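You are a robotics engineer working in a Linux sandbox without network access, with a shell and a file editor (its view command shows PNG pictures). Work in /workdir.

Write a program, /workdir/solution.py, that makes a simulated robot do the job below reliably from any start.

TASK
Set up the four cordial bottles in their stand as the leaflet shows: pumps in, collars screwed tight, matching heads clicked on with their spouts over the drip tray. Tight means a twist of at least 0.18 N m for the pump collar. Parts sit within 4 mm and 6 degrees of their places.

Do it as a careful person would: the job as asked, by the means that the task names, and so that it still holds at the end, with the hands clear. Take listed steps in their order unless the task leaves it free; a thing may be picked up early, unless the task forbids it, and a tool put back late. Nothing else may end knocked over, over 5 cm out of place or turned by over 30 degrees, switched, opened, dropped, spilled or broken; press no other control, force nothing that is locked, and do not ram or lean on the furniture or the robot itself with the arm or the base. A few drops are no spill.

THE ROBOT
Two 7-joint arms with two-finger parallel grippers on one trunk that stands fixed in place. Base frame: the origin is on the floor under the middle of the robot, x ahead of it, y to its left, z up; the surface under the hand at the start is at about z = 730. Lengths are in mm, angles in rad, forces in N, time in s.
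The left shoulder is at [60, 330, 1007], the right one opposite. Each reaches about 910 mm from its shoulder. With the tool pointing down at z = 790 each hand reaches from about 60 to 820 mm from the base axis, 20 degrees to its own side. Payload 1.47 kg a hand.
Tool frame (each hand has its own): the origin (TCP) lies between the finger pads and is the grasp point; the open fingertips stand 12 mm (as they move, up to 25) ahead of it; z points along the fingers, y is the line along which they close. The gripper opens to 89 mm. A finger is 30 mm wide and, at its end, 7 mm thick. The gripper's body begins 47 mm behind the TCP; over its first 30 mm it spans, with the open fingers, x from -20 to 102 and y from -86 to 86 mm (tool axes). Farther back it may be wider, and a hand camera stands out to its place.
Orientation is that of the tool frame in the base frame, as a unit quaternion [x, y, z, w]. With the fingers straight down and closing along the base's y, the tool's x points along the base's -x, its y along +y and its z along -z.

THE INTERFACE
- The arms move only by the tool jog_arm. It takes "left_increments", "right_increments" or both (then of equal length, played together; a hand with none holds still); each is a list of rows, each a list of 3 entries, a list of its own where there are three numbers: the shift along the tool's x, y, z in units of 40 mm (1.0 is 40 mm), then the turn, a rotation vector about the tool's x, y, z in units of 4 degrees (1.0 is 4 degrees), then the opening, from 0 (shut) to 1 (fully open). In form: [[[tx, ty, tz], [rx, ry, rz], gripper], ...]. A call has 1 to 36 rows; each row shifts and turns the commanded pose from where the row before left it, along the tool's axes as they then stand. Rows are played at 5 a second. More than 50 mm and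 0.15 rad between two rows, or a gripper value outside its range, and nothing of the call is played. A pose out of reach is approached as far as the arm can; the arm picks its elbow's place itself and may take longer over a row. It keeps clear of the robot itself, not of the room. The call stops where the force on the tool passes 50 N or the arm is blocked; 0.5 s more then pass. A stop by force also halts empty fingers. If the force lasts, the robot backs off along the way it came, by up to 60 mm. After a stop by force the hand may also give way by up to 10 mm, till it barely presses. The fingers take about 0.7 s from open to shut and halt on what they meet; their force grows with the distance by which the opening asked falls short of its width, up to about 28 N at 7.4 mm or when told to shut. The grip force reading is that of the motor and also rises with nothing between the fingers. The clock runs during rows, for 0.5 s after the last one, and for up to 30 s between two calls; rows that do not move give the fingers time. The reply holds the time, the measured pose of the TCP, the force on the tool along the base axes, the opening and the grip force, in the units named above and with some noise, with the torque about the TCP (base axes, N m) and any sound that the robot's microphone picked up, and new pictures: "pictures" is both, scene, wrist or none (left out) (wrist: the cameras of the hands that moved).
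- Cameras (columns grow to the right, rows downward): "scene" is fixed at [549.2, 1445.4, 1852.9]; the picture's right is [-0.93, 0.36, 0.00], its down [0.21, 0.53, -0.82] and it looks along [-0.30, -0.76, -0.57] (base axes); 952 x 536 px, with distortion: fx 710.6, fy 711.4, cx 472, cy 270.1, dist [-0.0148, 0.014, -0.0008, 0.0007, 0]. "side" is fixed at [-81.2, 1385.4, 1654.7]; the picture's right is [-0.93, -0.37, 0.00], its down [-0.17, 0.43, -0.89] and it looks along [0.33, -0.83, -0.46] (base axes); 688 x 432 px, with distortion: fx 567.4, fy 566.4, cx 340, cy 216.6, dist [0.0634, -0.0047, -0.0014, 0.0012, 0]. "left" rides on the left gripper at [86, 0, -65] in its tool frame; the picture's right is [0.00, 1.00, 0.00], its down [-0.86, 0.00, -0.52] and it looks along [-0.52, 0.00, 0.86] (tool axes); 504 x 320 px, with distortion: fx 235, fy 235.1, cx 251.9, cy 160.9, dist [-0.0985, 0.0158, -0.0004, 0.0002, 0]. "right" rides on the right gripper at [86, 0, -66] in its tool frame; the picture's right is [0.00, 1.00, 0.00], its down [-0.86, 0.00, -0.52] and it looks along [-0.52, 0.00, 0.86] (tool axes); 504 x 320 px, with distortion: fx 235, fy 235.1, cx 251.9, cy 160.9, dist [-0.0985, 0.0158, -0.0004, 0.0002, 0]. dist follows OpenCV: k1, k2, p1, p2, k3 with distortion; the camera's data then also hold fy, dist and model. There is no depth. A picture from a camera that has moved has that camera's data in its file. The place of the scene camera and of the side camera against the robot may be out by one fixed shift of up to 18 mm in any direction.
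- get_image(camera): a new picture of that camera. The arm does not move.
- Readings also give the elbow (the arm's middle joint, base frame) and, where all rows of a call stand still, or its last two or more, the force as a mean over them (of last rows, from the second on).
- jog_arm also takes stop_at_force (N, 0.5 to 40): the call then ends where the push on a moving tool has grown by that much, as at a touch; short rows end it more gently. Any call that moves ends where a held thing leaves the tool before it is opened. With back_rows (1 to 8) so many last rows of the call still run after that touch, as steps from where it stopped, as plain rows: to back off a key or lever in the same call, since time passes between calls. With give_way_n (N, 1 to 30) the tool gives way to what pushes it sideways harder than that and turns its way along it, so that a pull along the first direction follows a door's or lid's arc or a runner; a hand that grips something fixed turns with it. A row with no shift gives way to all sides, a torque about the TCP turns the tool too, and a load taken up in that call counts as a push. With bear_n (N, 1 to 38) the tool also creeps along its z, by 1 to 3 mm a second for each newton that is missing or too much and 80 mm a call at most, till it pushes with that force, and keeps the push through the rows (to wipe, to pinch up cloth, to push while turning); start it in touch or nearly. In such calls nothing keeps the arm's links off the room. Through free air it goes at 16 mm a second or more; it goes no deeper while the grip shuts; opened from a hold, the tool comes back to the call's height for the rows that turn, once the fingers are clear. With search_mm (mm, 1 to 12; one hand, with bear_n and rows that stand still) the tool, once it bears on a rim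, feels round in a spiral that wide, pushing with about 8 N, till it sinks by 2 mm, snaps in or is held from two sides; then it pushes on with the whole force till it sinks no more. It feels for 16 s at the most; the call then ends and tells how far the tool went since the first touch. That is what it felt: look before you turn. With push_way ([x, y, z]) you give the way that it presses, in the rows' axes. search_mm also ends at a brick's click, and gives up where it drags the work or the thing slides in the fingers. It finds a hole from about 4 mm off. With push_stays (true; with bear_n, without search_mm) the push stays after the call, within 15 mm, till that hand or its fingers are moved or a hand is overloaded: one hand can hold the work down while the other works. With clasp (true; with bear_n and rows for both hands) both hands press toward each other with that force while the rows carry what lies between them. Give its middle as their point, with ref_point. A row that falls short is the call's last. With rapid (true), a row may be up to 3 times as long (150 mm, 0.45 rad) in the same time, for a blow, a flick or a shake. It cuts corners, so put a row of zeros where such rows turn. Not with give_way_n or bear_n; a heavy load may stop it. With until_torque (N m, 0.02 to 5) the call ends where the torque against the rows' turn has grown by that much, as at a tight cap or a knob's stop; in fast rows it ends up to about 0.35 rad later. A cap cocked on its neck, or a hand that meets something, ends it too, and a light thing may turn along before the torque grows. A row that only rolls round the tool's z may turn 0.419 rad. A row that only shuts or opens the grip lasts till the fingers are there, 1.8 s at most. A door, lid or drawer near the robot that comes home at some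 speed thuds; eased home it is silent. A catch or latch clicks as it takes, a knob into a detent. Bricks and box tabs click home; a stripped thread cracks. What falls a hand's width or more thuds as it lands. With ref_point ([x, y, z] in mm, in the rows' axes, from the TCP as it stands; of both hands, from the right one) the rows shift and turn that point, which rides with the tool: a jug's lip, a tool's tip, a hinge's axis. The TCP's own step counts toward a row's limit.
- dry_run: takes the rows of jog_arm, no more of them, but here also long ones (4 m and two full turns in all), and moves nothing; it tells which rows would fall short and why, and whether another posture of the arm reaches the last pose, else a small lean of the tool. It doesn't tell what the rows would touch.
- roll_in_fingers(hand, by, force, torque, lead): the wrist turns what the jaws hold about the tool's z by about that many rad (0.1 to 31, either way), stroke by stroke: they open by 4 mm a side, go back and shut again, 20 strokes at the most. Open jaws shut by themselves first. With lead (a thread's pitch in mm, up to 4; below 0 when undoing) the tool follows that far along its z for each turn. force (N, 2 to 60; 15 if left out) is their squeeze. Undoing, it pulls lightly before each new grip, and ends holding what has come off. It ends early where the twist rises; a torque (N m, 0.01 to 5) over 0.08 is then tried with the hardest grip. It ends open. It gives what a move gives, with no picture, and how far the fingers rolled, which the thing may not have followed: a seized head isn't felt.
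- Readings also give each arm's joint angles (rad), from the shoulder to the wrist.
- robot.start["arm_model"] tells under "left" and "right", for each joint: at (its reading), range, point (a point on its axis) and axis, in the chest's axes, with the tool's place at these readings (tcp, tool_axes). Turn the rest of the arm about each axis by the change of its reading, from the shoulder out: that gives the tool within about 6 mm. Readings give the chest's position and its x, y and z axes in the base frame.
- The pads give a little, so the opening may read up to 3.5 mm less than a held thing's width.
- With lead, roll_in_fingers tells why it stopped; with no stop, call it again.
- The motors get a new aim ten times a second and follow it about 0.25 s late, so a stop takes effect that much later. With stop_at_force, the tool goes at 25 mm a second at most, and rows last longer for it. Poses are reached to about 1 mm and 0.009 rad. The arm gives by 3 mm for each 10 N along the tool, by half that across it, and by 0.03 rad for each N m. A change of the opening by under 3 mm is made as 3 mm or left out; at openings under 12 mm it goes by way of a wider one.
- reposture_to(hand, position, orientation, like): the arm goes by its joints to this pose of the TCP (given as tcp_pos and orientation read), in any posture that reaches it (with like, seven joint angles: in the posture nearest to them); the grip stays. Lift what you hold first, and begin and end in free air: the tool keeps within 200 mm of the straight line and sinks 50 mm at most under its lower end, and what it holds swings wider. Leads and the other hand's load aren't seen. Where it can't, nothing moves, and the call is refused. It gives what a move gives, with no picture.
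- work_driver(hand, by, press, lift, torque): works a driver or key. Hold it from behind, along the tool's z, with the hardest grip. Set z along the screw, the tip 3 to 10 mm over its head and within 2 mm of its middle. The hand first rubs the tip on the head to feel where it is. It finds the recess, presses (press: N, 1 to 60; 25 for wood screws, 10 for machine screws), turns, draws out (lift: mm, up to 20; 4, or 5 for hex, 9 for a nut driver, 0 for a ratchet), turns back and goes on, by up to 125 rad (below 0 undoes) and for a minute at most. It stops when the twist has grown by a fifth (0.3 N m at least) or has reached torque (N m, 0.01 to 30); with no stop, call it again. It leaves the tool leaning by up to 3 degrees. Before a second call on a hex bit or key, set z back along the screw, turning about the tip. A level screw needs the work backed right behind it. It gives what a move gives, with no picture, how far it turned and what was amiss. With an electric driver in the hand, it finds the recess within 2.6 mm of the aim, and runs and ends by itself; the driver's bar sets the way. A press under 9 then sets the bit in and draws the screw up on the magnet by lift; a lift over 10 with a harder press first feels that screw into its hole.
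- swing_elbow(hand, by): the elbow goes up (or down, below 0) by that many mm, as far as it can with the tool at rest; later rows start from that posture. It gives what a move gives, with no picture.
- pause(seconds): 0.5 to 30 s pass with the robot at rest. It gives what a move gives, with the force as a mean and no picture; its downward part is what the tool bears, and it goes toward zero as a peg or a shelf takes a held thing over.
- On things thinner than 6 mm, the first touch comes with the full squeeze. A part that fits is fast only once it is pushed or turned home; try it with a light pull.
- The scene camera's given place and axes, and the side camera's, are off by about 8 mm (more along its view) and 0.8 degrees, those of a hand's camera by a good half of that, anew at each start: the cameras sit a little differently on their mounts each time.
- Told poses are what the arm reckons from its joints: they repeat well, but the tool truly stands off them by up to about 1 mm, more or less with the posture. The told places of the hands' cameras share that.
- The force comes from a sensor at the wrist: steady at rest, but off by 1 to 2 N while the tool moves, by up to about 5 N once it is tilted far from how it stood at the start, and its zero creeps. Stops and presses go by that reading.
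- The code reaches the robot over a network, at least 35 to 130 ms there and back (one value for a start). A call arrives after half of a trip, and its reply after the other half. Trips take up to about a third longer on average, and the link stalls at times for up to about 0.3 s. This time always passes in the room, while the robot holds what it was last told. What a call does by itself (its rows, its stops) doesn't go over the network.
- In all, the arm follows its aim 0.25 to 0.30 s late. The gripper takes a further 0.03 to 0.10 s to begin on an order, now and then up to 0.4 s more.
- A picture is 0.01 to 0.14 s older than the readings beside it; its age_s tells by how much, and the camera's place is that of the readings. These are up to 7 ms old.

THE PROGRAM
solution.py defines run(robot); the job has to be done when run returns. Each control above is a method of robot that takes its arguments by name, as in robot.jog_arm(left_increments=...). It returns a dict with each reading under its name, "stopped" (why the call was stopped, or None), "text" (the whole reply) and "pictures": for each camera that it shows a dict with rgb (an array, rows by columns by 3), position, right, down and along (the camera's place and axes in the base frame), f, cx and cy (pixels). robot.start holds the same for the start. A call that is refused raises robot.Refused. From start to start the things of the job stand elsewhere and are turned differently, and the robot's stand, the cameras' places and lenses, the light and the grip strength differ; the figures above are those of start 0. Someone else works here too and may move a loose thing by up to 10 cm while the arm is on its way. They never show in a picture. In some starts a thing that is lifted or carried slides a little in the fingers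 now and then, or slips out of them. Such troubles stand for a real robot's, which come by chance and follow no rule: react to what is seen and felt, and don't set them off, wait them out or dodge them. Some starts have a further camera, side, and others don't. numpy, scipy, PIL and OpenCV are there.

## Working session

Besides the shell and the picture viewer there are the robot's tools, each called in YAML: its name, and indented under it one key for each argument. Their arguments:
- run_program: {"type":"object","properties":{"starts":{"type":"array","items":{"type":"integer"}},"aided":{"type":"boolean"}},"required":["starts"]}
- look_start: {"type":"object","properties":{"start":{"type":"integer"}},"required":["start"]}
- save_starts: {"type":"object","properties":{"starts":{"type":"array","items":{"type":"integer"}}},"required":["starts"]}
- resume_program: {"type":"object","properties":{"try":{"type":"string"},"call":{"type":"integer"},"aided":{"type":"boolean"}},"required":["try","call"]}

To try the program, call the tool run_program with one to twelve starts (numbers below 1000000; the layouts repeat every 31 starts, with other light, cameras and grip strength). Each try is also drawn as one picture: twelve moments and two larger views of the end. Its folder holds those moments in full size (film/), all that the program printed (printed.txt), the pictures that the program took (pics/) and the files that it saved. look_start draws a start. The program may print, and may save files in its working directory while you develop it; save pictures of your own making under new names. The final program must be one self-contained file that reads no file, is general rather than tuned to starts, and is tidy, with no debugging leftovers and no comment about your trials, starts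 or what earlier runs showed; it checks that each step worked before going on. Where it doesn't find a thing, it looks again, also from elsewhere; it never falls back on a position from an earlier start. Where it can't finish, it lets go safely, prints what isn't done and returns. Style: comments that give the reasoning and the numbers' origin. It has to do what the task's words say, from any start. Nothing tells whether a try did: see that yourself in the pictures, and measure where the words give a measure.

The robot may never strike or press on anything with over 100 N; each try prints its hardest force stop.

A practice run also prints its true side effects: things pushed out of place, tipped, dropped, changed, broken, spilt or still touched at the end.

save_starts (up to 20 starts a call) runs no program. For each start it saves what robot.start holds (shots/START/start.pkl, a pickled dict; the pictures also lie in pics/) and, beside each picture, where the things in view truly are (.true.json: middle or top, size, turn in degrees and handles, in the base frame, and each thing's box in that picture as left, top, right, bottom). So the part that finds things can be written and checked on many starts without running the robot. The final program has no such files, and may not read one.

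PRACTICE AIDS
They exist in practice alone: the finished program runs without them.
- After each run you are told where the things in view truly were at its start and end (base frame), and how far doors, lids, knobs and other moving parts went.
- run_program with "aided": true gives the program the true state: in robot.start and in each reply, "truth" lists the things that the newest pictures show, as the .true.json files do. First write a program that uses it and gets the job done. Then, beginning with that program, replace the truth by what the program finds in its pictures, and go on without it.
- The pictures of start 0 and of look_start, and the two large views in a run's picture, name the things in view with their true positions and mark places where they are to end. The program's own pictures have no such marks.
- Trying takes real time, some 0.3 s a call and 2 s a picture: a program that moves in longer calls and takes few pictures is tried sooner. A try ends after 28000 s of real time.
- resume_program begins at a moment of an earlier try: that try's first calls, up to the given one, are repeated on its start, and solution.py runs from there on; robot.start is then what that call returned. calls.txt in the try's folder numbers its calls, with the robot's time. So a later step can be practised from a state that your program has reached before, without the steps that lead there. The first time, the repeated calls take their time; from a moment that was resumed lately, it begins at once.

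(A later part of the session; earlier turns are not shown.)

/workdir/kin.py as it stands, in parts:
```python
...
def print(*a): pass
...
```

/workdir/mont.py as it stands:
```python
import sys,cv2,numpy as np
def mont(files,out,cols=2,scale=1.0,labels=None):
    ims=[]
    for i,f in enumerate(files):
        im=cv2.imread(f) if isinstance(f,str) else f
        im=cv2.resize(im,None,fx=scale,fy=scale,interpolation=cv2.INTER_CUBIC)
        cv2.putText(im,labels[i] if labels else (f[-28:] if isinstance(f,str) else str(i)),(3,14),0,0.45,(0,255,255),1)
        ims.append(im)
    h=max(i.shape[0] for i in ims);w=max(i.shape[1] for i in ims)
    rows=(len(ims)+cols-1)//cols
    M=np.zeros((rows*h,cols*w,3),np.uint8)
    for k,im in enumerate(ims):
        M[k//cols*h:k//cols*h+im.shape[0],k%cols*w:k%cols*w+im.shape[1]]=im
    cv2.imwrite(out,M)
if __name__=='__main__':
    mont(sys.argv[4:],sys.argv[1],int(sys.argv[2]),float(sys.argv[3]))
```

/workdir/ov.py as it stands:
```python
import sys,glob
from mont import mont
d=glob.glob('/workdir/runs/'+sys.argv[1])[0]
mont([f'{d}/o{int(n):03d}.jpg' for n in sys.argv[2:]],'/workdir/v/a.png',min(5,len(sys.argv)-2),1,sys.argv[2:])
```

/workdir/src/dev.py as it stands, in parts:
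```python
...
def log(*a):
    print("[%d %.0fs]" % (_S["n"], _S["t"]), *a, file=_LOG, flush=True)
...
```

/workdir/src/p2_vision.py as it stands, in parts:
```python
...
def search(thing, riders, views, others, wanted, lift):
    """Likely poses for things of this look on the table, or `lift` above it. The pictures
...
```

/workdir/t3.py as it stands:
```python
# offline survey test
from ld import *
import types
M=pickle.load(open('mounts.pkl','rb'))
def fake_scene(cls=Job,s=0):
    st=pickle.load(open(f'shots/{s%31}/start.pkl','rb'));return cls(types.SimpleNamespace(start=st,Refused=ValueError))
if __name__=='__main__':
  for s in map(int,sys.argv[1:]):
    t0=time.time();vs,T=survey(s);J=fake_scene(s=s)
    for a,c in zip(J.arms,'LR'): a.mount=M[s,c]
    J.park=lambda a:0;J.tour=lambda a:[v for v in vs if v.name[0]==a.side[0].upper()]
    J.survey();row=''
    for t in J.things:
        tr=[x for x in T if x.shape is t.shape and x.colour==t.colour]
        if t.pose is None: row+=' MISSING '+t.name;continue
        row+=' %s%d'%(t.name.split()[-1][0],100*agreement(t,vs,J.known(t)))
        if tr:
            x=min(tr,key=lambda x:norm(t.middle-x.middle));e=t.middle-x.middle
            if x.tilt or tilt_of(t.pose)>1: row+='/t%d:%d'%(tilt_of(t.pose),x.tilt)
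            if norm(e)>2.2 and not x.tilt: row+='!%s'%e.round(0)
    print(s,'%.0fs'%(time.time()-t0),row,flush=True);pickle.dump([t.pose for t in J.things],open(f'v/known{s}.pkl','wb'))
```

View /workdir/runs/023_start203/film.png

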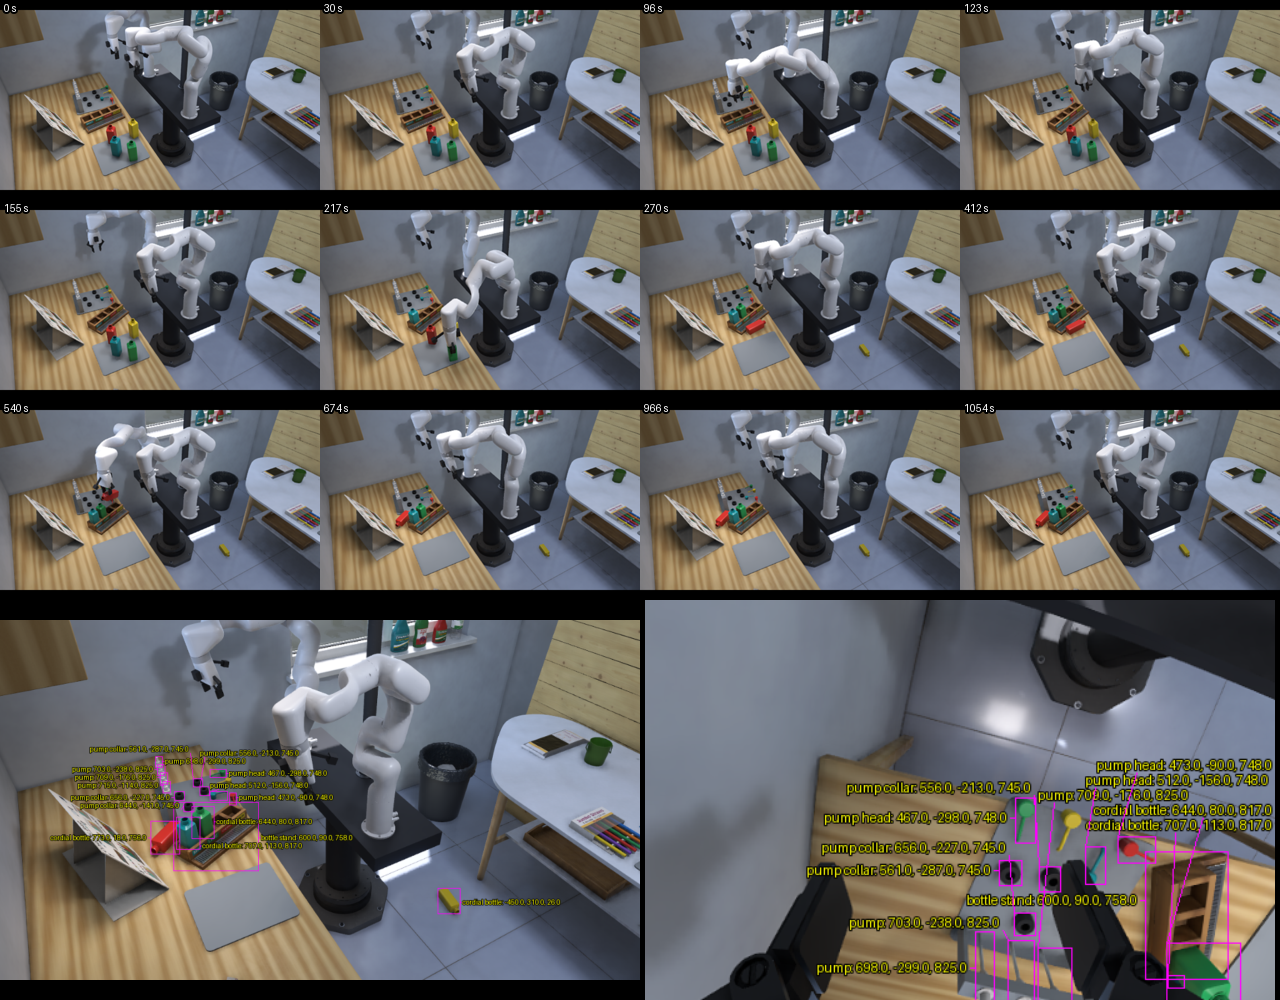

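```bash
cd /workdir && awk -F'[[ ]' '($2>=120 && $2<=125) || ($2>=206 && $2<=217)' runs/023_start203/log.txt | cut -c1-260; sed -n 121,128p runs/023_start203/calls.txt; cat t23.py; python3 ov.py 023_start203 21 36 37 38; cp v/a.png v/b.png; python3 ld.py 023_start207 1.2 b 33 35
```

```text
[120 251s]      . l jog_ {'stop_at_force': 6} (654.2 314.5 842.1 y145.7 t0.3) w 68.3 F [ 0.1 -0.4  0.5] T [ 0.06 -0.01  0.01] 
[121 252s]      . l jog_  (654.0 314.7 842.2 y145.7 t0.4) w 52.1 F [ 0.  -0.4  0.5] T [ 0.07 -0.02  0.01] 
[122 254s]      . l jog_  (653.6 314.8 907.5 y145.7 t0.4) w 52.1 F [ 0.3 -0.5 -0.2] T [0.09 0.03 0.  ] 
[123 255s]      . l jog_  (653.6 314.8 906.8 y145.7 t0.4) w 52.1 F [ 0.  -0.4  0.1] T [ 0.07 -0.01  0.  ] 
[123 255s]   hold#21 red bottle change [1.1 -0.1 -1.1 | -0.0 -0.0 0.4] vs nominal [1.7 -0.1 -1.5 | 0.0 0.0 0.4] agr 0.50 ERR [-0.9  0.6 -1.5] tilt 0
[123 255s] PLACE left cost 0.3 grasp 0.0 foot 0 tool (583.3 51.7 853.3 y-153.8 t0.0) way [0. 0. 1.]
[123 255s] MISHAP the red bottle has slipped out of the fingers
[124 260s]      . l repo  (399.6 120.0 1079.8 y0.0 t10.1) w 0.0 F [-0.1 -0.6  0.7] T [ 0.09 -0.03 -0.01] heard: thud, thud, thud
[125 261s]      . l jog_  (399.6 120.0 1079.9 y0.0 t10.1) w 20.0 F [-0.1 -0.5  0.8] T [ 0.07 -0.04  0.  ] 
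[206 525s]      . r jog_  (554.3 199.7 789.6 y11.3 t14.9) w 67.5 F [-0.6  0.   0.4] T [-0.02 -0.06  0.03] 
[206 525s]   refit#36 red bottle (657.4 220.2 755.5 y-78.7 t90.0) d [0.2 0.  0. ] agr 0.49 ERR [ 1.8  0.3 -0.5] tilt 90
[207 527s]      . r jog_ {'stop_at_force': 6} (554.8 199.6 761.1 y11.4 t14.8) w 67.5 F [-0.2  0.4  0.8] T [-0.08  0.01  0.02] 
[208 529s]      . r jog_  (555.1 199.5 761.5 y11.3 t14.9) w 52.1 F [-0.3 -0.2  1.4] T [-0.05  0.06  0.04] 
[209 531s]      . r jog_  (555.5 200.4 826.5 y11.3 t14.6) w 50.8 F [-0.6 -0.1  0.1] T [-0.02 -0.03  0.03] 
[210 532s]      . r jog_  (555.5 200.4 826.5 y11.5 t14.6) w 50.8 F [-0.6 -0.1  0.1] T [-0.02 -0.03  0.03] 
[210 532s]   hold#37 red bottle change [0.0 -0.0 0.0 | 0.0 0.0 0.0] vs nominal [0.1 -0.0 0.1 | -0.0 -0.1 -0.0] agr 0.06 ERR far
[210 532s] PLACE right cost 0.0 grasp 15.0 foot 0 tool (574.7 47.9 850.4 y-153.5 t75.1) way [0. 0. 1.]
[211 534s]      . r repo  (555.9 200.1 956.6 y11.5 t14.6) w 50.8 F [-0.8  0.3  0.3] T [-0.06 -0.07  0.01] 
[212 536s]      . r repo  (572.3 123.7 987.6 y-69.9 t7.5) w 50.8 F [-0.4  0.3  0.1] T [-0.05 -0.04  0.03] 
[213 539s]      . r repo  (572.6 52.0 1021.0 y-149.9 t0.0) w 50.8 F [-1.  -0.2  0.5] T [ 0.01 -0.14  0.02] 
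[214 540s]      . r repo  (573.0 52.1 960.6 y-149.9 t0.0) w 50.8 F [-0.4  0.1 -0.2] T [-0.03 -0.07  0.04] 
[215 541s]      . r jog_  (573.1 52.1 960.9 y-149.9 t0.0) w 50.8 F [-0.5  0.2  0. ] T [-0.03 -0.08  0.04] 
[215 541s]   hold#38 red bottle change [0.0 0.0 0.0 | -0.0 -0.0 0.0] vs nominal [0.1 -0.0 0.1 | 0.0 -0.1 0.0] agr 0.07 ERR far
[215 541s]   refit#39 stand (600.5 90.3 730.0 y-153.8 t0.0) d [ 1.3 -0.4  0. ] agr 0.42 ERR [ 0.5  0.3 -0. ] tilt 0
[215 541s] MISHAP the red bottle has slipped out of the fingers
[216 546s]      . r repo  (399.6 -420.7 1070.0 y14.8 t12.0) w 0.0 F [-0.8  0.3  0. ] T [-0.06 -0.11  0.04] 
[217 554s]      . l repo  (400.8 120.0 1080.2 y0.0 t9.8) w 88.8 F [ 0.1 -0.5  0.6] T [ 0.08  0.   -0.01] 
121 252.3 s jog_arm
122 253.8 s jog_arm
123 254.7 s jog_arm
124 256.5 s reposture_to
125 259.8 s reposture_to
126 261.1 s jog_arm
127 262.0 s jog_arm
128 267.9 s reposture_to
from t3 import *
v=shot('019_start93',336);J=fake_scene(s=93)
for t,x in zip(J.things,v.T): t.pose=x.pose
for t in J.things[3:]:
    if t.pose is not None and (abs((inv(J.stand.pose)@t.pose)[:2,3])<(140,60)).all(): t.base=J.stand
L,R=J.arms
def put(a,pose,w):
    a.readings[a.side+'_tcp_pos']=pose[:3,3];a.readings[a.side+'_orientation']=Rotation.from_matrix(pose[:3,:3]).as_quat();a.readings[a.side+'_gripper_width']=w
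    a.readings[a.side+'_joint angles']=a.solve([pose])[0][0]
put(R,v.D['pose'],35.6);put(L,tool_at(*LOOKOUTS['left'][-1]),89)
R.mount=v.D['mount'];R.load=J.things[v.D['load']];R.hold=inv(R.pose)@R.load.pose
tool=tool_at(394.4,9,913.8,-133.2,-15)
T=[]
J.travel=lambda a,t:T.append(t);J.view=lambda *a:0
J.look_at(R,np.array([394.4,9,914.]),tool,[J.stand],False);print(ps(T[0]@DOWN),R.solve(T)[0],R.read('joint angles'))
print(J.room(R,np.vstack([R.read('joint angles'),R.solve(T)[0]])))
for c in (0,1):
    t0=time.time();p=J.route(R,T[0],c);print([ps(x@DOWN) for x in R.forward(np.array(p))[0]] if p else None,time.time()-t0)
    p=J.route(R,tool_at(*LOOKOUTS['right'][-1]),c);print([ps(x@DOWN) for x in R.forward(np.array(p))[0]] if p else None)
for h in range(0,230,15):
    j,ok=R.solve([raised(R.pose,h)],.3);print(h,ok,J.room(R,j))
print('---')
for far,rise in ((30,30),(30,60),(60,60)):
  for aside in ring(far,rise)[::4]:
    j,ok=R.solve([shift(*aside)@R.pose],.3)
    if ok: print(aside.round(),J.room(R,np.linspace(R.read('joint angles'),j[0],7)).round())
for t in J.known():
    print(t.name,[J.clearance(R,R.solve([raised(R.pose,h)],.3)[0],36,[t])[0].round() for h in (0,15,30)],end='; ')
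```

View /workdir/v/a.png

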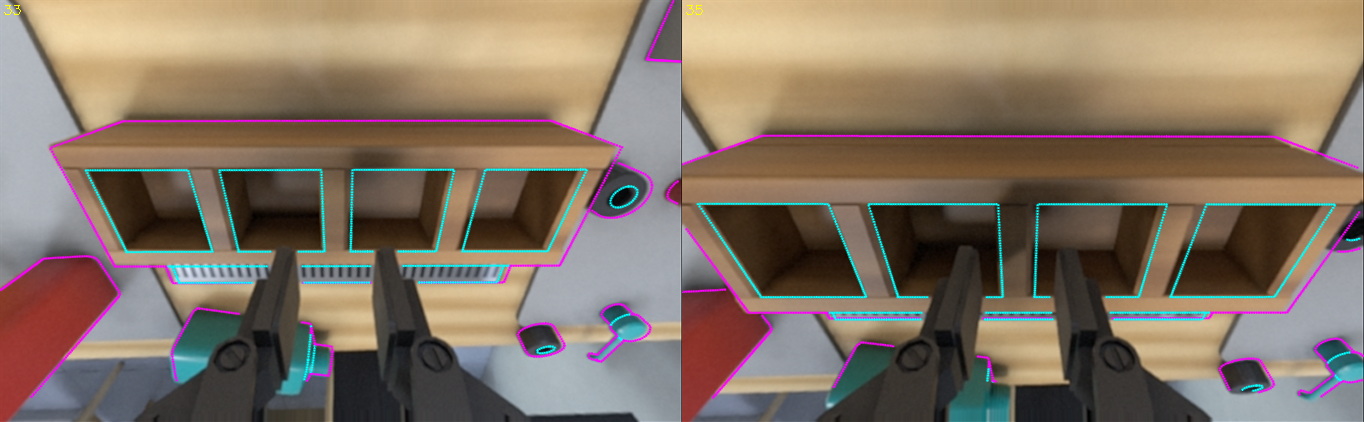

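View /workdir/v/b.png

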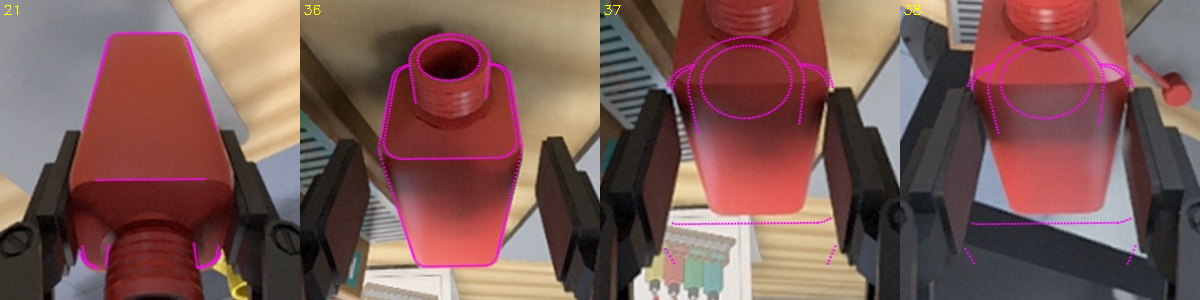

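```bash
cd /workdir && python3 - <<'E'
import glob,re,numpy as np,collections
A=collections.defaultdict(list)
for f in sorted(glob.glob('runs/0[12]*/log.txt')):
    if f<'runs/017': continue
    for l in open(f):
        m=re.search(r'hold#(\d+) (.*) change \[(.*?)\] vs nominal \[(.*?)\] agr ([\d.]+) ?(.*)',l)
        if m:
            c=np.array(m[3].replace('|','').split(),float);n=np.array(m[4].replace('|','').split(),float);a=float(m[5]);k=m[2].split()[-1]
            e=re.search(r'ERR \[(.*?)\]',m[6]);e=np.array(e[1].split(),float) if e else None
            A[k].append(a)
            if abs(c[:3]).max()>2.5 or abs(c[3:]).max()>4 or a<0.22 or (e is not None and abs(e).max()>3): print(f[5:-8],l.strip()[:200])
for k in A: print(k,len(A[k]),np.percentile(A[k],[0,0.5,1,5,50]).round(2))
E
```

```text
018_start63 [65 144s]   hold#12 red bottle change [-1.2 -0.1 -7.9 | -0.0 -0.0 1.0] vs nominal [-0.9 -0.1 -7.7 | -0.0 -0.4 0.0] agr 0.46 ERR [ 1.  -0.1  1.2] tilt 0
018_start63 [88 174s]   hold#20 green bottle change [-0.3 -0.0 -5.4 | -0.0 0.0 -0.2] vs nominal [-0.5 -0.2 -4.8 | 0.0 0.2 0.2] agr 0.33 ERR [ 0.6 -0.3  0.3] tilt 0
018_start63 [448 946s]   hold#191 green head change [-1.8 0.1 4.8 | 0.0 0.0 -0.3] vs nominal [-2.2 0.1 5.6 | 0.0 -0.2 -0.3] agr 0.43 ERR [ 0.1 -1.2 -0.5] tilt 0
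018_start69 [37 103s]   hold#3 teal bottle change [0.3 -0.1 0.0 | 0.0 0.0 -0.8] vs nominal [0.2 -0.1 -0.4 | -0.0 0.1 -0.8] agr 0.21 ERR [ 0.  -0.2  0.3] tilt 0
018_start69 [109 208s]   hold#28 yellow bottle change [-0.3 0.2 -4.9 | 0.0 -0.0 -0.4] vs nominal [-0.3 0.1 -5.6 | -0.0 0.0 -0.5] agr 0.43 ERR [0.6 0.2 0.9] tilt 0
018_start72 [80 182s]   hold#6 teal bottle change [0.1 -0.1 -4.5 | -0.0 0.0 0.2] vs nominal [-0.2 0.0 -3.4 | -0.0 -0.1 0.1] agr 0.33 ERR [ 0.4 -0.1  0.7] tilt 0
018_start75 [411 906s]   hold#140 pump change [0.5 -0.0 0.0 | -0.0 0.0 0.0] vs nominal [1.2 0.3 -1.7 | 0.0 -0.1 0.0] agr 0.28 ERR [-3.2 -4.3 -2.1] tilt 5
018_start75 [417 915s]   hold#143 pump change [0.2 0.3 0.0 | 0.0 -0.0 -0.0] vs nominal [1.5 0.7 -1.7 | 0.0 -0.1 0.0] agr 0.30 ERR [-2.7 -3.  -4.8] tilt 35
018_start75 [420 919s]   hold#146 pump change [-0.1 0.0 -0.0 | 0.0 -0.0 -0.0] vs nominal [1.3 0.7 -1.7 | 0.0 -0.1 -0.0] agr 0.31 ERR [-2.8 -4.6 -2.7] tilt 6
018_start75 [427 945s]   hold#149 pump change [1.2 -0.0 0.0 | -0.0 0.0 0.0] vs nominal [2.5 0.6 -1.7 | 0.0 -0.1 0.0] agr 0.24 ERR [-3.2 -5.5 -7.8] tilt 38
018_start75 [430 949s]   hold#152 pump change [0.0 -0.1 0.0 | -0.0 0.0 -0.0] vs nominal [2.6 0.6 -1.7 | 0.0 -0.1 0.0] agr 0.31 ERR [-4.2 -8.6 -4. ] tilt 8
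018_start75 [439 982s]   hold#155 pump change [-0.0 0.0 -0.0 | -0.0 -0.0 0.0] vs nominal [2.6 0.6 -1.7 | 0.0 -0.1 0.0] agr 0.16 ERR [-19.4  -4.4  -5.9] tilt 20
018_start75 [479 1079s]   hold#162 pump change [0.3 0.1 0.0 | 0.0 0.0 0.0] vs nominal [2.9 0.7 -1.7 | 0.0 -0.1 0.0] agr 0.30 ERR [-17.   -0.8  -8.7] tilt 28
018_start75 [481 1081s]   hold#163 pump change [0.0 0.1 0.0 | 0.0 0.0 0.0] vs nominal [2.9 0.8 -1.7 | 0.0 -0.1 0.0] agr 0.32 ERR [-17.1  -0.9  -8.6] tilt 28
018_start75 [523 1198s]   hold#176 pump change [-0.9 -0.1 5.8 | 0.0 0.0 -0.0] vs nominal [2.0 0.8 4.0 | 0.0 -0.1 0.0] agr 0.44 ERR [-9.6 -1.1 -2.9] tilt 21
018_start75 [526 1203s]   hold#177 pump change [-0.1 -0.5 0.0 | 0.0 0.0 -0.0] vs nominal [1.8 0.3 4.0 | 0.0 -0.1 0.0] agr 0.37 ERR [-5.2  6.9 -3. ] tilt 21
018_start75 [609 1402s]   hold#222 pump change [0.8 -0.1 0.0 | -0.0 -0.0 -0.0] vs nominal [2.7 0.0 4.0 | 0.0 -0.1 -0.0] agr 0.44 ERR [ 4.   1.4 -1.7] tilt 6
018_start75 [614 1408s]   hold#225 pump change [0.6 0.0 -1.9 | -0.0 -0.0 -0.0] vs nominal [3.3 0.0 2.1 | 0.0 -0.1 -0.0] agr 0.48 ERR [ 1.6  2.3 -3.4] tilt 5
018_start75 [623 1439s]   hold#228 pump change [0.4 -0.0 -1.9 | -0.0 -0.0 -0.0] vs nominal [3.7 0.0 0.2 | 0.0 -0.1 -0.0] agr 0.45 ERR [ 2.8 -0.4 -4.1] tilt 5
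018_start75 [663 1528s]   hold#235 pump change [-0.0 -0.0 -0.0 | -0.0 -0.0 -0.0] vs nominal [3.7 0.0 0.2 | 0.0 -0.1 -0.0] agr 0.44 ERR [ 3.8 -0.2 -3.8] tilt 4
018_start75 [667 1532s]   hold#236 pump change [0.0 0.0 -0.0 | -0.0 -0.0 -0.0] vs nominal [3.7 0.0 0.2 | 0.0 -0.1 -0.0] agr 0.41 ERR [ 3.5 -0.6 -3.3] tilt 4
018_start75 [672 1558s]   hold#243 pump change [0.1 -0.1 0.0 | -0.0 -0.0 -0.0] vs nominal [3.8 -0.0 0.2 | 0.0 -0.1 -0.0] agr 0.45 ERR [ 2.7  1.  -3.8] tilt 6
018_start75 [676 1563s]   hold#246 pump change [-0.3 0.0 -0.0 | -0.0 -0.0 -0.0] vs nominal [3.5 -0.0 0.2 | 0.0 -0.1 -0.0] agr 0.45 ERR [ 2.1  2.7 -4.1] tilt 6
018_start75 [683 1572s]   hold#249 pump change [-3.8 -0.1 4.1 | 0.0 -9.3 0.0] vs nominal [-0.3 -0.1 4.2 | 0.0 -9.4 0.0] agr 0.55 ERR [0.9 0.1 0.4] tilt 8
018_start75 [691 1583s]   hold#258 pump change [-0.4 0.2 -0.0 | -0.0 0.0 0.0] vs nominal [-1.8 -0.0 4.0 | 0.0 -9.4 0.0] agr 0.35 ERR [ 2.9  3.7 -0.2] tilt 2
018_start75 [699 1609s]   hold#261 pump change [1.4 -0.1 0.0 | -0.0 -0.0 -0.0] vs nominal [-0.5 -0.1 4.2 | 0.0 -9.4 -0.0] agr 0.30 ERR [ 3.3  2.9 -0.6] tilt 12
018_start75 [714 1645s]   hold#270 pump change [0.3 -0.0 -3.1 | -0.0 -0.0 -0.0] vs nominal [2.0 -0.0 -0.9 | 0.0 -9.4 -0.0] agr 0.50 ERR [ 1.8 -0.8 -3.2] tilt 12
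018_start76 [69 150s]   hold#14 red bottle change [0.5 0.2 -0.0 | -0.0 0.0 0.8] vs nominal [1.8 0.3 -0.7 | -0.0 -0.2 0.1] agr 0.30 ERR [-3.8 -1.8 -1.4] tilt 3
018_start76 [107 210s]   hold#26 green bottle change [0.1 -0.1 -0.0 | -0.0 -0.0 0.2] vs nominal [-0.2 -0.0 0.2 | -0.0 -0.4 1.2] agr 0.21 ERR [ 1.2 -0.7  0.3] tilt 0
018_start76 [130 243s]   hold#34 teal bottle change [-0.0 0.0 0.0 | -0.0 0.0 0.0] vs nominal [-0.3 -0.1 1.2 | 0.0 0.3 0.7] agr 0.18 ERR [1.5 0.1 0.6] tilt 0
018_start79 [353 747s]   hold#136 collar change [-1.0 -0.0 0.6 | 0.0 -5.4 0.0] vs nominal [-0.7 -0.0 0.5 | -0.0 -5.4 -0.0] agr 0.62 ERR [ 0.4 -0.3  0.2] tilt 6
018_start79 [482 1036s]   hold#194 green head change [-2.1 -0.0 -0.0 | -0.0 0.0 0.6] vs nominal [-2.2 -0.1 -0.4 | 0.0 0.2 1.4] agr 0.43 ERR [0.1 1.6 4.8] tilt 4
018_start84 [67 142s]   hold#14 green bottle change [-0.0 0.0 0.0 | -0.0 0.0 0.2] vs nominal [0.4 -0.1 -0.0 | 0.0 0.4 0.0] agr 0.21 ERR [ 0.7 -0.1  0.1] tilt 0
019_start109 [44 106s]   hold#6 teal bottle change [0.0 0.1 -0.0 | 0.0 -0.0 -0.4] vs nominal [-0.1 0.0 0.2 | 0.0 -0.1 -0.3] agr 0.13 ERR [ 0.6  0.3 -0.1] tilt 0
019_start114 [107 239s]   hold#16 green bottle change [-0.9 -0.0 1.1 | -0.0 -0.0 0.8] vs nominal [-0.3 -0.1 0.8 | -0.0 -0.3 0.8] agr 0.16 ERR [-0.2 -0.8  0.3] tilt 0
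019_start114 [126 267s]   hold#22 red bottle change [0.2 0.1 -5.1 | 0.0 -0.0 -0.1] vs nominal [0.4 0.0 -5.0 | 0.0 0.2 0.2] agr 0.55 ERR [0.1 0.1 0.8] tilt 30
019_start119 [108 213s]   hold#28 yellow bottle change [-0.5 -0.1 -2.4 | 0.0 0.0 0.2] vs nominal [-0.8 -0.1 -1.5 | 0.0 0.0 0.1] agr 0.45 ERR [-0.1  1.1  3.2] tilt 1
019_start121 [64 135s]   hold#12 red bottle change [-0.8 0.1 -3.2 | -0.0 0.0 -0.1] vs nominal [-0.9 -0.0 -3.1 | 0.0 -0.0 -0.2] agr 0.38 ERR [ 0.4 -0.3  1.5] tilt 1
019_start122 [423 972s]   hold#158 collar change [-1.4 -0.3 -0.0 | -0.0 0.0 -0.0] vs nominal [-1.2 -0.3 -0.3 | -0.0 -0.1 -0.0] agr 0.37 ERR [ 4.2 -1.2  2.8] tilt 0
019_start122 [426 977s]   hold#159 collar change [0.0 -0.0 -0.0 | -0.0 -0.0 -0.0] vs nominal [-1.2 -0.3 -0.3 | -0.0 -0.1 -0.0] agr 0.39 ERR [3.7 2.9 2.4] tilt 6
019_start122 [429 981s]   hold#163 collar change [0.0 -0.0 -0.0 | 0.0 -0.0 -0.0] vs nominal [-1.2 -0.4 -0.3 | -0.0 -0.1 -0.0] agr 0.39 ERR [2.5 1.7 3.3] tilt 11
019_start122 [435 991s]   hold#167 collar change [4.7 -0.1 -4.0 | -0.0 12.5 0.0] vs nominal [3.5 -0.5 -4.3 | -0.0 12.4 0.0] agr 0.54 ERR [0.2 0.1 0.1] tilt 5
019_start75 [287 616s]   hold#125 collar change [-0.5 0.1 -0.0 | 0.0 0.0 0.0] vs nominal [-0.7 0.1 -0.2 | 0.0 0.3 0.0] agr 0.30 ERR [ 5.2 -0.6  2.3] tilt 11
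019_start75 [291 623s]   hold#126 collar change [-0.0 0.0 0.0 | -0.0 0.0 -0.0] vs nominal [-0.7 0.1 -0.2 | 0.0 0.3 0.0] agr 0.19 ERR [6.6 0.1 2.6] tilt 11
019_start75 [294 626s]   hold#130 collar change [-0.0 0.0 0.0 | 0.0 -0.0 0.0] vs nominal [-0.7 0.1 -0.2 | 0.0 0.3 0.0] agr 0.21 ERR [ 6.3 -0.4  3.1] tilt 12
019_start75 [300 636s]   hold#134 collar change [3.2 -0.1 -3.5 | 0.0 -7.3 0.0] vs nominal [2.4 -0.0 -3.7 | 0.0 -7.0 0.0] agr 0.49 ERR [ 1.8  0.  -1.1] tilt 8
019_start96 [44 107s]   hold#6 teal bottle change [-0.0 -0.0 0.0 | 0.0 0.0 0.1] vs nominal [0.0 -0.0 0.1 | -0.0 0.5 -0.3] agr 0.16 ERR [0.7 0.6 0.3] tilt 0
019_start96 [67 138s]   hold#14 green bottle change [-1.2 -0.1 -5.6 | -0.0 -0.0 1.2] vs nominal [-0.9 -0.2 -6.2 | -0.0 -0.3 0.1] agr 0.20 ERR [ 0.6 -1.   1.9] tilt 0
019_start96 [69 140s]   hold#16 green bottle change [0.0 -0.0 0.0 | -0.0 0.0 0.3] vs nominal [-0.9 -0.2 -6.2 | -0.0 -0.3 0.4] agr 0.19 ERR [ 0.  -1.2  0.9] tilt 0
019_start96 [92 178s]   hold#24 red bottle change [-0.0 -0.0 -0.0 | 0.0 -0.0 -0.2] vs nominal [-0.2 0.0 0.0 | 0.0 -0.4 -0.7] agr 0.17 ERR [ 0.3  0.1 -0.1] tilt 0
019_start96 [627 1336s]   hold#234 teal head change [-1.4 -0.1 0.0 | 0.0 -0.0 -0.1] vs nominal [-0.7 -0.1 -1.5 | 0.0 -0.2 -0.1] agr 0.27 ERR [-4.4  3.   1.6] tilt 5
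019_start96 [631 1344s]   hold#235 teal head change [0.0 -0.1 0.0 | 0.0 -0.0 0.8] vs nominal [-0.6 -0.1 -1.5 | -0.0 -0.2 0.7] agr 0.36 ERR [-1.3 -5.3  1.3] tilt 5
019_start96 [634 1348s]   hold#239 teal head change [-0.1 -0.1 0.0 | 0.0 -0.0 1.1] vs nominal [-0.8 -0.2 -1.5 | -0.0 -0.2 1.8] agr 0.35 ERR [-1.4 -6.3  1.1] tilt 5
019_start96 [667 1379s]   hold#243 teal head change [0.5 0.1 0.0 | 0.0 -0.0 0.1] vs nominal [-0.2 -0.1 -1.5 | -0.0 -0.2 1.9] agr 0.26 ERR [-1.6 -5.6  0.4] tilt 7
019_start99 [83 166s]   hold#19 red bottle change [0.3 -0.0 0.0 | -0.0 0.0 0.5] vs nominal [1.2 -0.0 -0.2 | 0.0 0.0 0.5] agr 0.38 ERR [-0.6  0.3 16.5] tilt 1
019_start99 [87 172s]   hold#20 red bottle change [-0.2 -0.0 0.0 | -0.0 -0.0 -0.2] vs nominal [1.1 -0.0 -0.2 | 0.0 0.0 0.3] agr 0.37 ERR [-0.1 -0.2 16.5] tilt 1
019_start99 [90 175s]   hold#22 red bottle change [0.2 0.1 0.0 | 0.0 0.0 -0.4] vs nominal [1.3 0.1 -0.2 | -0.0 0.0 -0.1] agr 0.32 ERR [-0.6 -0.1 16. ] tilt 1
020_start129 [145 288s]   hold#49 pump change [-1.1 -0.0 2.7 | -0.0 0.0 0.0] vs nominal [-0.7 -0.0 2.5 | -0.0 -0.2 0.0] agr 0.63 ERR [-0.3  0.2  2.8] tilt 0
020_start129 [165 325s]   hold#61 pump change [-1.1 -0.1 2.6 | -0.0 0.0 0.0] vs nominal [-1.2 -0.1 2.7 | -0.0 0.2 0.0] agr 0.64 ERR [0.5 1.5 2.3] tilt 0
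020_start135 [107 195s]   hold#30 yellow bottle change [-0.7 0.2 -2.9 | -0.0 -0.0 -0.3] vs nominal [-0.4 -0.1 -2.9 | 0.0 -0.1 -0.1] agr 0.52 ERR [ 0.3 -0.2  0.1] tilt 0
020_start136 [358 851s]   hold#152 collar change [2.7 -0.0 6.6 | 0.0 0.0 0.0] vs nominal [2.8 -0.0 6.6 | 0.0 0.0 0.0] agr 0.67 ERR [0.3 0.1 0.2] tilt 0
020_start144 [148 283s]   hold#50 pump change [0.9 0.1 -2.3 | 0.0 -0.0 -0.0] vs nominal [0.7 0.0 -1.6 | 0.0 0.0 -0.0] agr 0.59 ERR [-1.6  0.2 -3.8] tilt 30
020_start144 [151 287s]   hold#53 pump change [-1.6 -0.1 2.8 | 0.0 -0.0 -0.0] vs nominal [-0.9 -0.1 1.2 | 0.0 0.0 -0.0] agr 0.54 ERR [-1.6  0.7 -0.1] tilt 0
020_start144 [399 915s]   hold#179 green head change [1.0 -0.0 0.0 | 0.0 0.0 -0.1] vs nominal [1.2 -0.0 -0.2 | 0.0 -0.0 -0.1] agr 0.37 ERR [-0.4  3.3  0.1] tilt 0
020_start144 [405 925s]   hold#184 green head change [-0.0 -0.0 0.0 | 0.0 0.0 0.2] vs nominal [1.2 -0.1 -0.2 | 0.0 0.0 0.8] agr 0.32 ERR [-1.2  3.5  0.4] tilt 0
020_start147 [44 110s]   hold#6 teal bottle change [0.0 -0.0 -0.0 | -0.0 -0.0 0.1] vs nominal [-0.4 0.0 0.5 | 0.0 -0.1 -0.0] agr 0.20 ERR [ 0.2 -0.2  0.1] tilt 0
020_start147 [107 198s]   hold#30 yellow bottle change [-1.0 -0.1 -3.2 | -0.0 -0.0 0.5] vs nominal [-0.5 -0.2 -3.3 | 0.0 0.1 0.6] agr 0.57 ERR [-0.8 -1.9  0.9] tilt 0
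020_start147 [164 303s]   hold#63 pump change [-0.7 0.0 2.7 | 0.0 0.0 0.0] vs nominal [-0.7 0.0 3.0 | 0.0 0.1 0.0] agr 0.60 ERR [ 1.  -1.5  2.8] tilt 0
021_start160 [147 306s]   hold#32 teal bottle change [-0.4 -0.2 0.3 | -0.0 -0.0 0.4] vs nominal [-0.2 -0.2 0.9 | -0.0 -0.0 0.7] agr 0.14 ERR [ 0.6 -1.4  0.9] tilt 0
021_start160 [297 640s]   hold#90 pump change [-2.7 0.1 0.0 | -0.0 -0.0 0.0] vs nominal [-1.6 -0.0 -0.1 | 0.0 -0.1 -0.0] agr 0.47 ERR [-2.7  0.  -3.5] tilt 93
021_start160 [303 653s]   hold#93 pump change [-1.2 -0.0 0.0 | 0.0 -0.0 -0.0] vs nominal [-2.9 -0.1 -0.1 | 0.0 -0.1 -0.0] agr 0.26 ERR [24.3  1.8  0.9] tilt 28
021_start166 [44 110s]   hold#6 teal bottle change [-0.1 -0.1 -0.0 | -0.0 -0.0 0.1] vs nominal [0.2 -0.1 -2.9 | 0.0 0.1 0.0] agr 0.20 ERR [0.1 0.2 0.3] tilt 0
021_start166 [143 288s]   hold#31 green bottle change [-2.4 0.2 2.4 | 0.0 0.0 -2.0] vs nominal [-2.0 0.2 2.7 | -0.0 0.4 -2.0] agr 0.10 ERR [0.  1.7 1.3] tilt 21
021_start166 [150 299s]   hold#34 green bottle change [-0.0 -0.1 0.0 | 0.0 0.0 0.5] vs nominal [-2.0 0.1 2.7 | -0.0 0.4 -1.7] agr 0.16 ERR [ 0.7 -0.7  1.4] tilt 2
021_start175 [146 293s]   hold#32 teal bottle change [-0.8 -0.1 0.7 | -0.0 0.0 0.5] vs nominal [-0.8 -0.2 0.5 | 0.0 0.2 0.3] agr 0.16 ERR [ 0.1 -1.3  0.5] tilt 0
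021_start178 [41 110s]   hold#4 teal bottle change [-0.3 0.0 -3.0 | -0.0 0.0 -0.2] vs nominal [0.5 -0.1 -3.8 | 0.0 -0.0 -0.2] agr 0.30 ERR [ 0.2 -0.1 -0.5] tilt 0
021_start178 [85 176s]   hold#20 red bottle change [-0.4 0.0 -6.2 | 0.0 0.0 -0.1] vs nominal [0.0 0.0 -5.6 | -0.0 0.1 -0.0] agr 0.54 ERR [-0.7 -1.   0.7] tilt 1
023_start189 [90 180s]   hold#22 red bottle change [-0.1 0.0 0.0 | 0.0 -0.0 -0.2] vs nominal [0.1 0.3 0.1 | 0.0 0.2 0.7] agr 0.15 ERR [0.1 1.7 0.5] tilt 0
023_start189 [108 208s]   hold#28 yellow bottle change [-1.6 -0.1 -3.4 | 0.0 0.0 0.9] vs nominal [-0.6 -0.1 -3.5 | -0.0 -0.1 0.1] agr 0.55 ERR [-0.1  1.9  1.7] tilt 1
023_start189 [304 663s]   hold#134 collar change [2.3 0.1 -1.5 | 0.0 8.1 -0.0] vs nominal [1.5 -0.1 -1.9 | 0.0 8.1 -0.0] agr 0.57 ERR [0.3 1.1 0.1] tilt 8
023_start190 [124 229s]   hold#37 pump change [-0.5 -0.0 2.6 | -0.0 0.0 0.0] vs nominal [-1.0 -0.0 3.4 | -0.0 0.3 0.0] agr 0.53 ERR [0.9 0.  2.6] tilt 0
023_start193 [39 105s]   hold#3 teal bottle change [0.1 -0.0 0.0 | -0.0 0.0 0.3] vs nominal [-0.1 -0.0 -0.2 | -0.0 -0.4 0.3] agr 0.08 ERR [-0.4 -0.2  0. ] tilt 0
023_start195 [262 534s]   hold#105 collar change [-0.4 -0.0 3.6 | 0.0 -0.0 0.0] vs nominal [-0.3 0.0 3.1 | 0.0 -0.0 0.0] agr 0.56 ERR [ 0.5 -0.1  0.6] tilt 0
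023_start195 [421 934s]   hold#179 green head change [0.1 -0.1 0.0 | 0.0 0.0 -0.0] vs nominal [0.4 -0.1 0.5 | -0.0 0.2 -0.0] agr 0.45 ERR [ 3.4 -0.   0.4] tilt 1
023_start195 [430 948s]   hold#184 green head change [0.0 0.0 0.0 | 0.0 0.0 -0.6] vs nominal [0.6 -0.1 0.5 | -0.0 0.2 -1.2] agr 0.50 ERR [-0.2  3.2  0.8] tilt 1
023_start196 [192 364s]   hold#51 pump change [-0.6 -0.0 2.6 | 0.0 0.0 -0.0] vs nominal [-0.7 -0.0 2.1 | 0.0 -0.0 -0.0] agr 0.58 ERR [-0.6 -0.1  2.3] tilt 0
023_start196 [260 481s]   hold#90 collar change [-1.4 -0.1 2.9 | -0.0 -0.0 0.0] vs nominal [-1.0 0.0 3.1 | -0.0 0.3 0.0] agr 0.61 ERR [1.1 0.4 3.7] tilt 3
023_start196 [262 484s]   hold#94 collar change [0.0 -0.0 0.0 | -0.0 -0.0 0.0] vs nominal [-1.0 -0.0 3.1 | -0.0 0.3 0.0] agr 0.60 ERR [1.5 0.2 3.5] tilt 3
023_start203 [210 532s]   hold#37 red bottle change [0.0 -0.0 0.0 | 0.0 0.0 0.0] vs nominal [0.1 -0.0 0.1 | -0.0 -0.1 -0.0] agr 0.06 ERR far
023_start203 [215 541s]   hold#38 red bottle change [0.0 0.0 0.0 | -0.0 -0.0 0.0] vs nominal [0.1 -0.0 0.1 | 0.0 -0.1 0.0] agr 0.07 ERR far
023_start204 [68 144s]   hold#14 green bottle change [-1.0 -0.2 1.0 | -0.0 -0.0 1.0] vs nominal [-1.5 -0.1 1.3 | 0.0 0.1 1.0] agr 0.17 ERR [-0.3 -2.   1.2] tilt 0
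023_start204 [331 771s]   hold#147 collar change [0.0 -0.2 0.0 | -0.0 -0.0 0.0] vs nominal [0.6 -0.2 -0.6 | -0.0 0.3 0.0] agr 0.32 ERR [-1.4 -1.  -3.8] tilt 10
023_start204 [334 775s]   hold#151 collar change [-0.0 -0.1 0.0 | -0.0 -0.0 0.0] vs nominal [0.5 -0.4 -0.6 | -0.0 0.3 0.0] agr 0.30 ERR [-2.4 -1.  -4.1] tilt 10
023_start204 [340 786s]   hold#155 collar change [-1.6 0.3 3.0 | -0.0 0.0 0.0] vs nominal [-1.1 -0.0 2.4 | -0.0 0.3 0.0] agr 0.54 ERR [-0.9 -0.9 -1. ] tilt 3
023_start208 [68 147s]   hold#14 green bottle change [-0.0 -0.1 0.0 | -0.0 0.0 0.0] vs nominal [0.8 0.1 0.2 | -0.0 0.1 -0.5] agr 0.21 ERR [ 0.1  0.4 -0.3] tilt 0
023_start208 [90 176s]   hold#22 red bottle change [0.0 0.1 -0.0 | 0.0 -0.0 -0.0] vs nominal [0.3 0.1 -0.3 | -0.0 0.3 -0.3] agr 0.21 ERR [ 0.7 -0.3  0.1] tilt 0
023_start208 [173 317s]   hold#62 pump change [1.7 0.2 -2.3 | 0.0 -0.0 0.0] vs nominal [1.4 0.1 -1.8 | 0.0 0.3 0.0] agr 0.62 ERR [-1.3 -0.5 -3.3] tilt 30
023_start212 [274 611s]   hold#121 collar change [3.2 -0.1 -2.0 | 0.0 11.0 -0.0] vs nominal [2.2 0.0 -2.3 | 0.0 10.8 -0.0] agr 0.57 ERR [-1.4  0.  -0.5] tilt 12
023_start215 [103 217s]   hold#16 green bottle change [-0.6 -0.0 0.6 | 0.0 -0.0 -0.3] vs nominal [-0.4 -0.2 0.5 | -0.0 0.2 -1.2] agr 0.19 ERR [0.1 0.2 0.5] tilt 0
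bottle 641 [0.06 0.11 0.15 0.24 0.45]
pump 653 [0.16 0.26 0.28 0.36 0.55]
collar 592 [0.19 0.3  0.32 0.43 0.6 ]
head 581 [0.22 0.27 0.29 0.36 0.49]
```

```bash
cd /workdir && cat > att.py <<'E'
import glob,re,sys,numpy as np,collections
A=collections.Counter();B=collections.Counter()
for f in sorted(sum([glob.glob('runs/%s/log.txt'%a) for a in sys.argv[1:]],[])):
    k=None
    for l in open(f):
        m=re.search(r'INSTALL (.*) ->',l)
        if m: k=m[1].split()[-1];n=0
        if 'PLACE' in l: P=l.strip()
        if 'down: left' in l:
            n+=1
            if n==1: A[k]+=1;first=l.strip()
            else: B[k]+=1;print(f[5:-8],k,n,first,'|',P[P.index('PLACE'):][:90])
print(A,B)
E
python3 att.py '020_*' '021_*' '023_*'; grep -v ']      \.' runs/023_start204/log.txt | awk -F'[[ ]' '$2>=318 && $2<=348' | cut -c1-180
```

```text
020_start132 bottle 2 [69 143s]   down: left 39.9 lateral [ 0.4 -0.2] | PLACE left cost 0.4 grasp 0.0 foot 0 tool (540.3 117.7 852.1 y81.8 t0.1) way [0. 0. 1.]
020_start148 collar 2 [369 823s]   down: left 7.1 lateral [0.6 0.4] | PLACE right cost 10.0 grasp 0.0 foot 0 tool (336.3 17.5 907.3 y-130.0 t0.1) way [0. 0. 1.]
023_start189 collar 2 [300 659s]   down: left 12.6 lateral [ 0.6 -0.4] | PLACE right cost 10.0 grasp 3.0 foot 0 tool (643.2 -56.9 911.2 y-153.4 t14.9) way [0. 0. 1
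023_start204 collar 2 [336 781s]   down: left 8.7 lateral [ 0.8 -0.3] | PLACE right cost 10.0 grasp 3.0 foot 0 tool (544.6 -74.9 911.4 y-148.7 t14.7) way [0. 0. 1
023_start212 collar 2 [260 574s]   down: left 13.3 lateral [-0.1  0.4] | PLACE right cost 10.0 grasp 3.0 foot 0 tool (467.9 157.3 911.1 y-135.8 t15.2) way [0. 0. 1
023_start212 collar 3 [260 574s]   down: left 13.3 lateral [-0.1  0.4] | PLACE right cost 10.0 grasp 3.0 foot 0 tool (467.9 157.3 911.1 y-135.8 t15.2) way [0. 0. 1
Counter({'bottle': 129, 'head': 122, 'pump': 118, 'collar': 115}) Counter({'collar': 5, 'bottle': 1})
[322 756s]   refit#144 collar (481.9 -336.0 733.0 y-0.4 t9.7) d [0.6 1.7 0. ] agr 0.46 ERR [ 1.2  1.5 -2.7] tilt 0
[324 759s]   refit#145 collar (482.0 -335.9 733.0 y-0.4 t9.7) d [0.1 0.1 0. ] agr 0.43 ERR [ 1.3  1.6 -2.7] tilt 0
[328 765s]   hold#146 collar change [0.4 -0.0 0.0 | -0.0 0.0 0.0] vs nominal [0.6 -0.0 -0.6 | -0.0 0.3 0.0] agr 0.31 ERR [ 1.2  2.4 -2.7] tilt 0
[328 765s] PLACE right cost 10.0 grasp 3.0 foot 0 tool (544.6 -74.9 911.4 y-148.7 t14.7) way [0. 0. 1.]
[331 771s]   hold#147 collar change [0.0 -0.2 0.0 | -0.0 -0.0 0.0] vs nominal [0.6 -0.2 -0.6 | -0.0 0.3 0.0] agr 0.32 ERR [-1.4 -1.  -3.8] tilt 10
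[331 771s]   refit#148 stand (515.9 30.4 730.0 y-88.3 t0.0) d [-0.   0.1 -0. ] agr 0.48 ERR [-0.1  0.3  0. ] tilt 0
[331 771s]   refit#149 yellow bottle (546.9 -73.4 746.0 y-88.6 t0.0) d [ 0.4  0.4 -0. ] agr 0.54 ERR [-0.1 -0.4 -0. ] tilt 0
[331 771s]   refit#150 pump (547.0 -73.3 766.0 y-88.3 t0.0) d [0.5 0.5 0. ] agr 0.35 ERR [ 1.  -0.3  0. ] tilt 0
[334 775s]   hold#151 collar change [-0.0 -0.1 0.0 | -0.0 -0.0 0.0] vs nominal [0.5 -0.4 -0.6 | -0.0 0.3 0.0] agr 0.30 ERR [-2.4 -1.  -4.1] tilt 10
[334 775s]   refit#152 stand (516.0 30.1 730.0 y-88.4 t0.0) d [ 0.  -0.2  0. ] agr 0.44 ERR [-0.   0.1  0. ] tilt 0
[334 775s]   refit#153 yellow bottle (547.0 -73.4 746.0 y-88.3 t0.0) d [ 0.6  0.6 -0. ] agr 0.52 ERR [ 0.  -0.4 -0. ] tilt 0
[334 775s]   refit#154 pump (546.8 -73.3 766.0 y-88.4 t0.0) d [0.3 0.8 0. ] agr 0.35 ERR [ 0.8 -0.3  0. ] tilt 0
[336 781s]   down: left 8.7 lateral [ 0.8 -0.3]
[340 786s]   hold#155 collar change [-1.6 0.3 3.0 | -0.0 0.0 0.0] vs nominal [-1.1 -0.0 2.4 | -0.0 0.3 0.0] agr 0.54 ERR [-0.9 -0.9 -1. ] tilt 3
[340 786s]   refit#156 stand (515.7 30.1 730.0 y-88.4 t0.0) d [-0.3 -0.   0. ] agr 0.44 ERR [-0.3  0.1  0. ] tilt 0
[340 786s]   refit#157 yellow bottle (546.8 -73.4 746.0 y-88.4 t0.0) d [ 0.7  0.7 -0. ] agr 0.49 ERR [-0.2 -0.4 -0. ] tilt 0
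[340 786s]   refit#158 pump (546.3 -73.4 766.0 y-88.4 t0.0) d [0.1 0.7 0. ] agr 0.29 ERR [-2.7 -1.4  0. ] tilt 0
[343 790s]   hold#159 collar change [-0.0 0.0 0.0 | 0.0 0.0 -0.0] vs nominal [-1.1 -0.0 2.4 | -0.0 0.3 0.0] agr 0.56 ERR [-0.7 -0.8 -0.5] tilt 3
[343 790s]   refit#160 stand (516.0 30.1 730.0 y-88.6 t0.0) d [0.3 0.  0. ] agr 0.42 ERR [-0.   0.1  0. ] tilt 0
[343 790s]   refit#161 yellow bottle (547.0 -73.2 746.0 y-88.3 t0.0) d [ 0.9  0.9 -0. ] agr 0.46 ERR [ 0.  -0.2 -0. ] tilt 0
[343 790s]   refit#162 pump (546.4 -73.3 766.0 y-88.6 t0.0) d [ 0.3  0.8 -0. ] agr 0.28 ERR [-2.6 -1.3  0. ] tilt 0
[345 796s]   down: left -0.7 lateral [ 0.6 -0.2]
[348 798s]   confirm#163 collar (546.9 -73.1 879.9 y-88.6 t0.1) d [ 0.2  0.2 -0.1] agr 0.52 ERR [ 0.9 -0.1  0.4] tilt 0
[348 798s] TIGHTEN yellow
```

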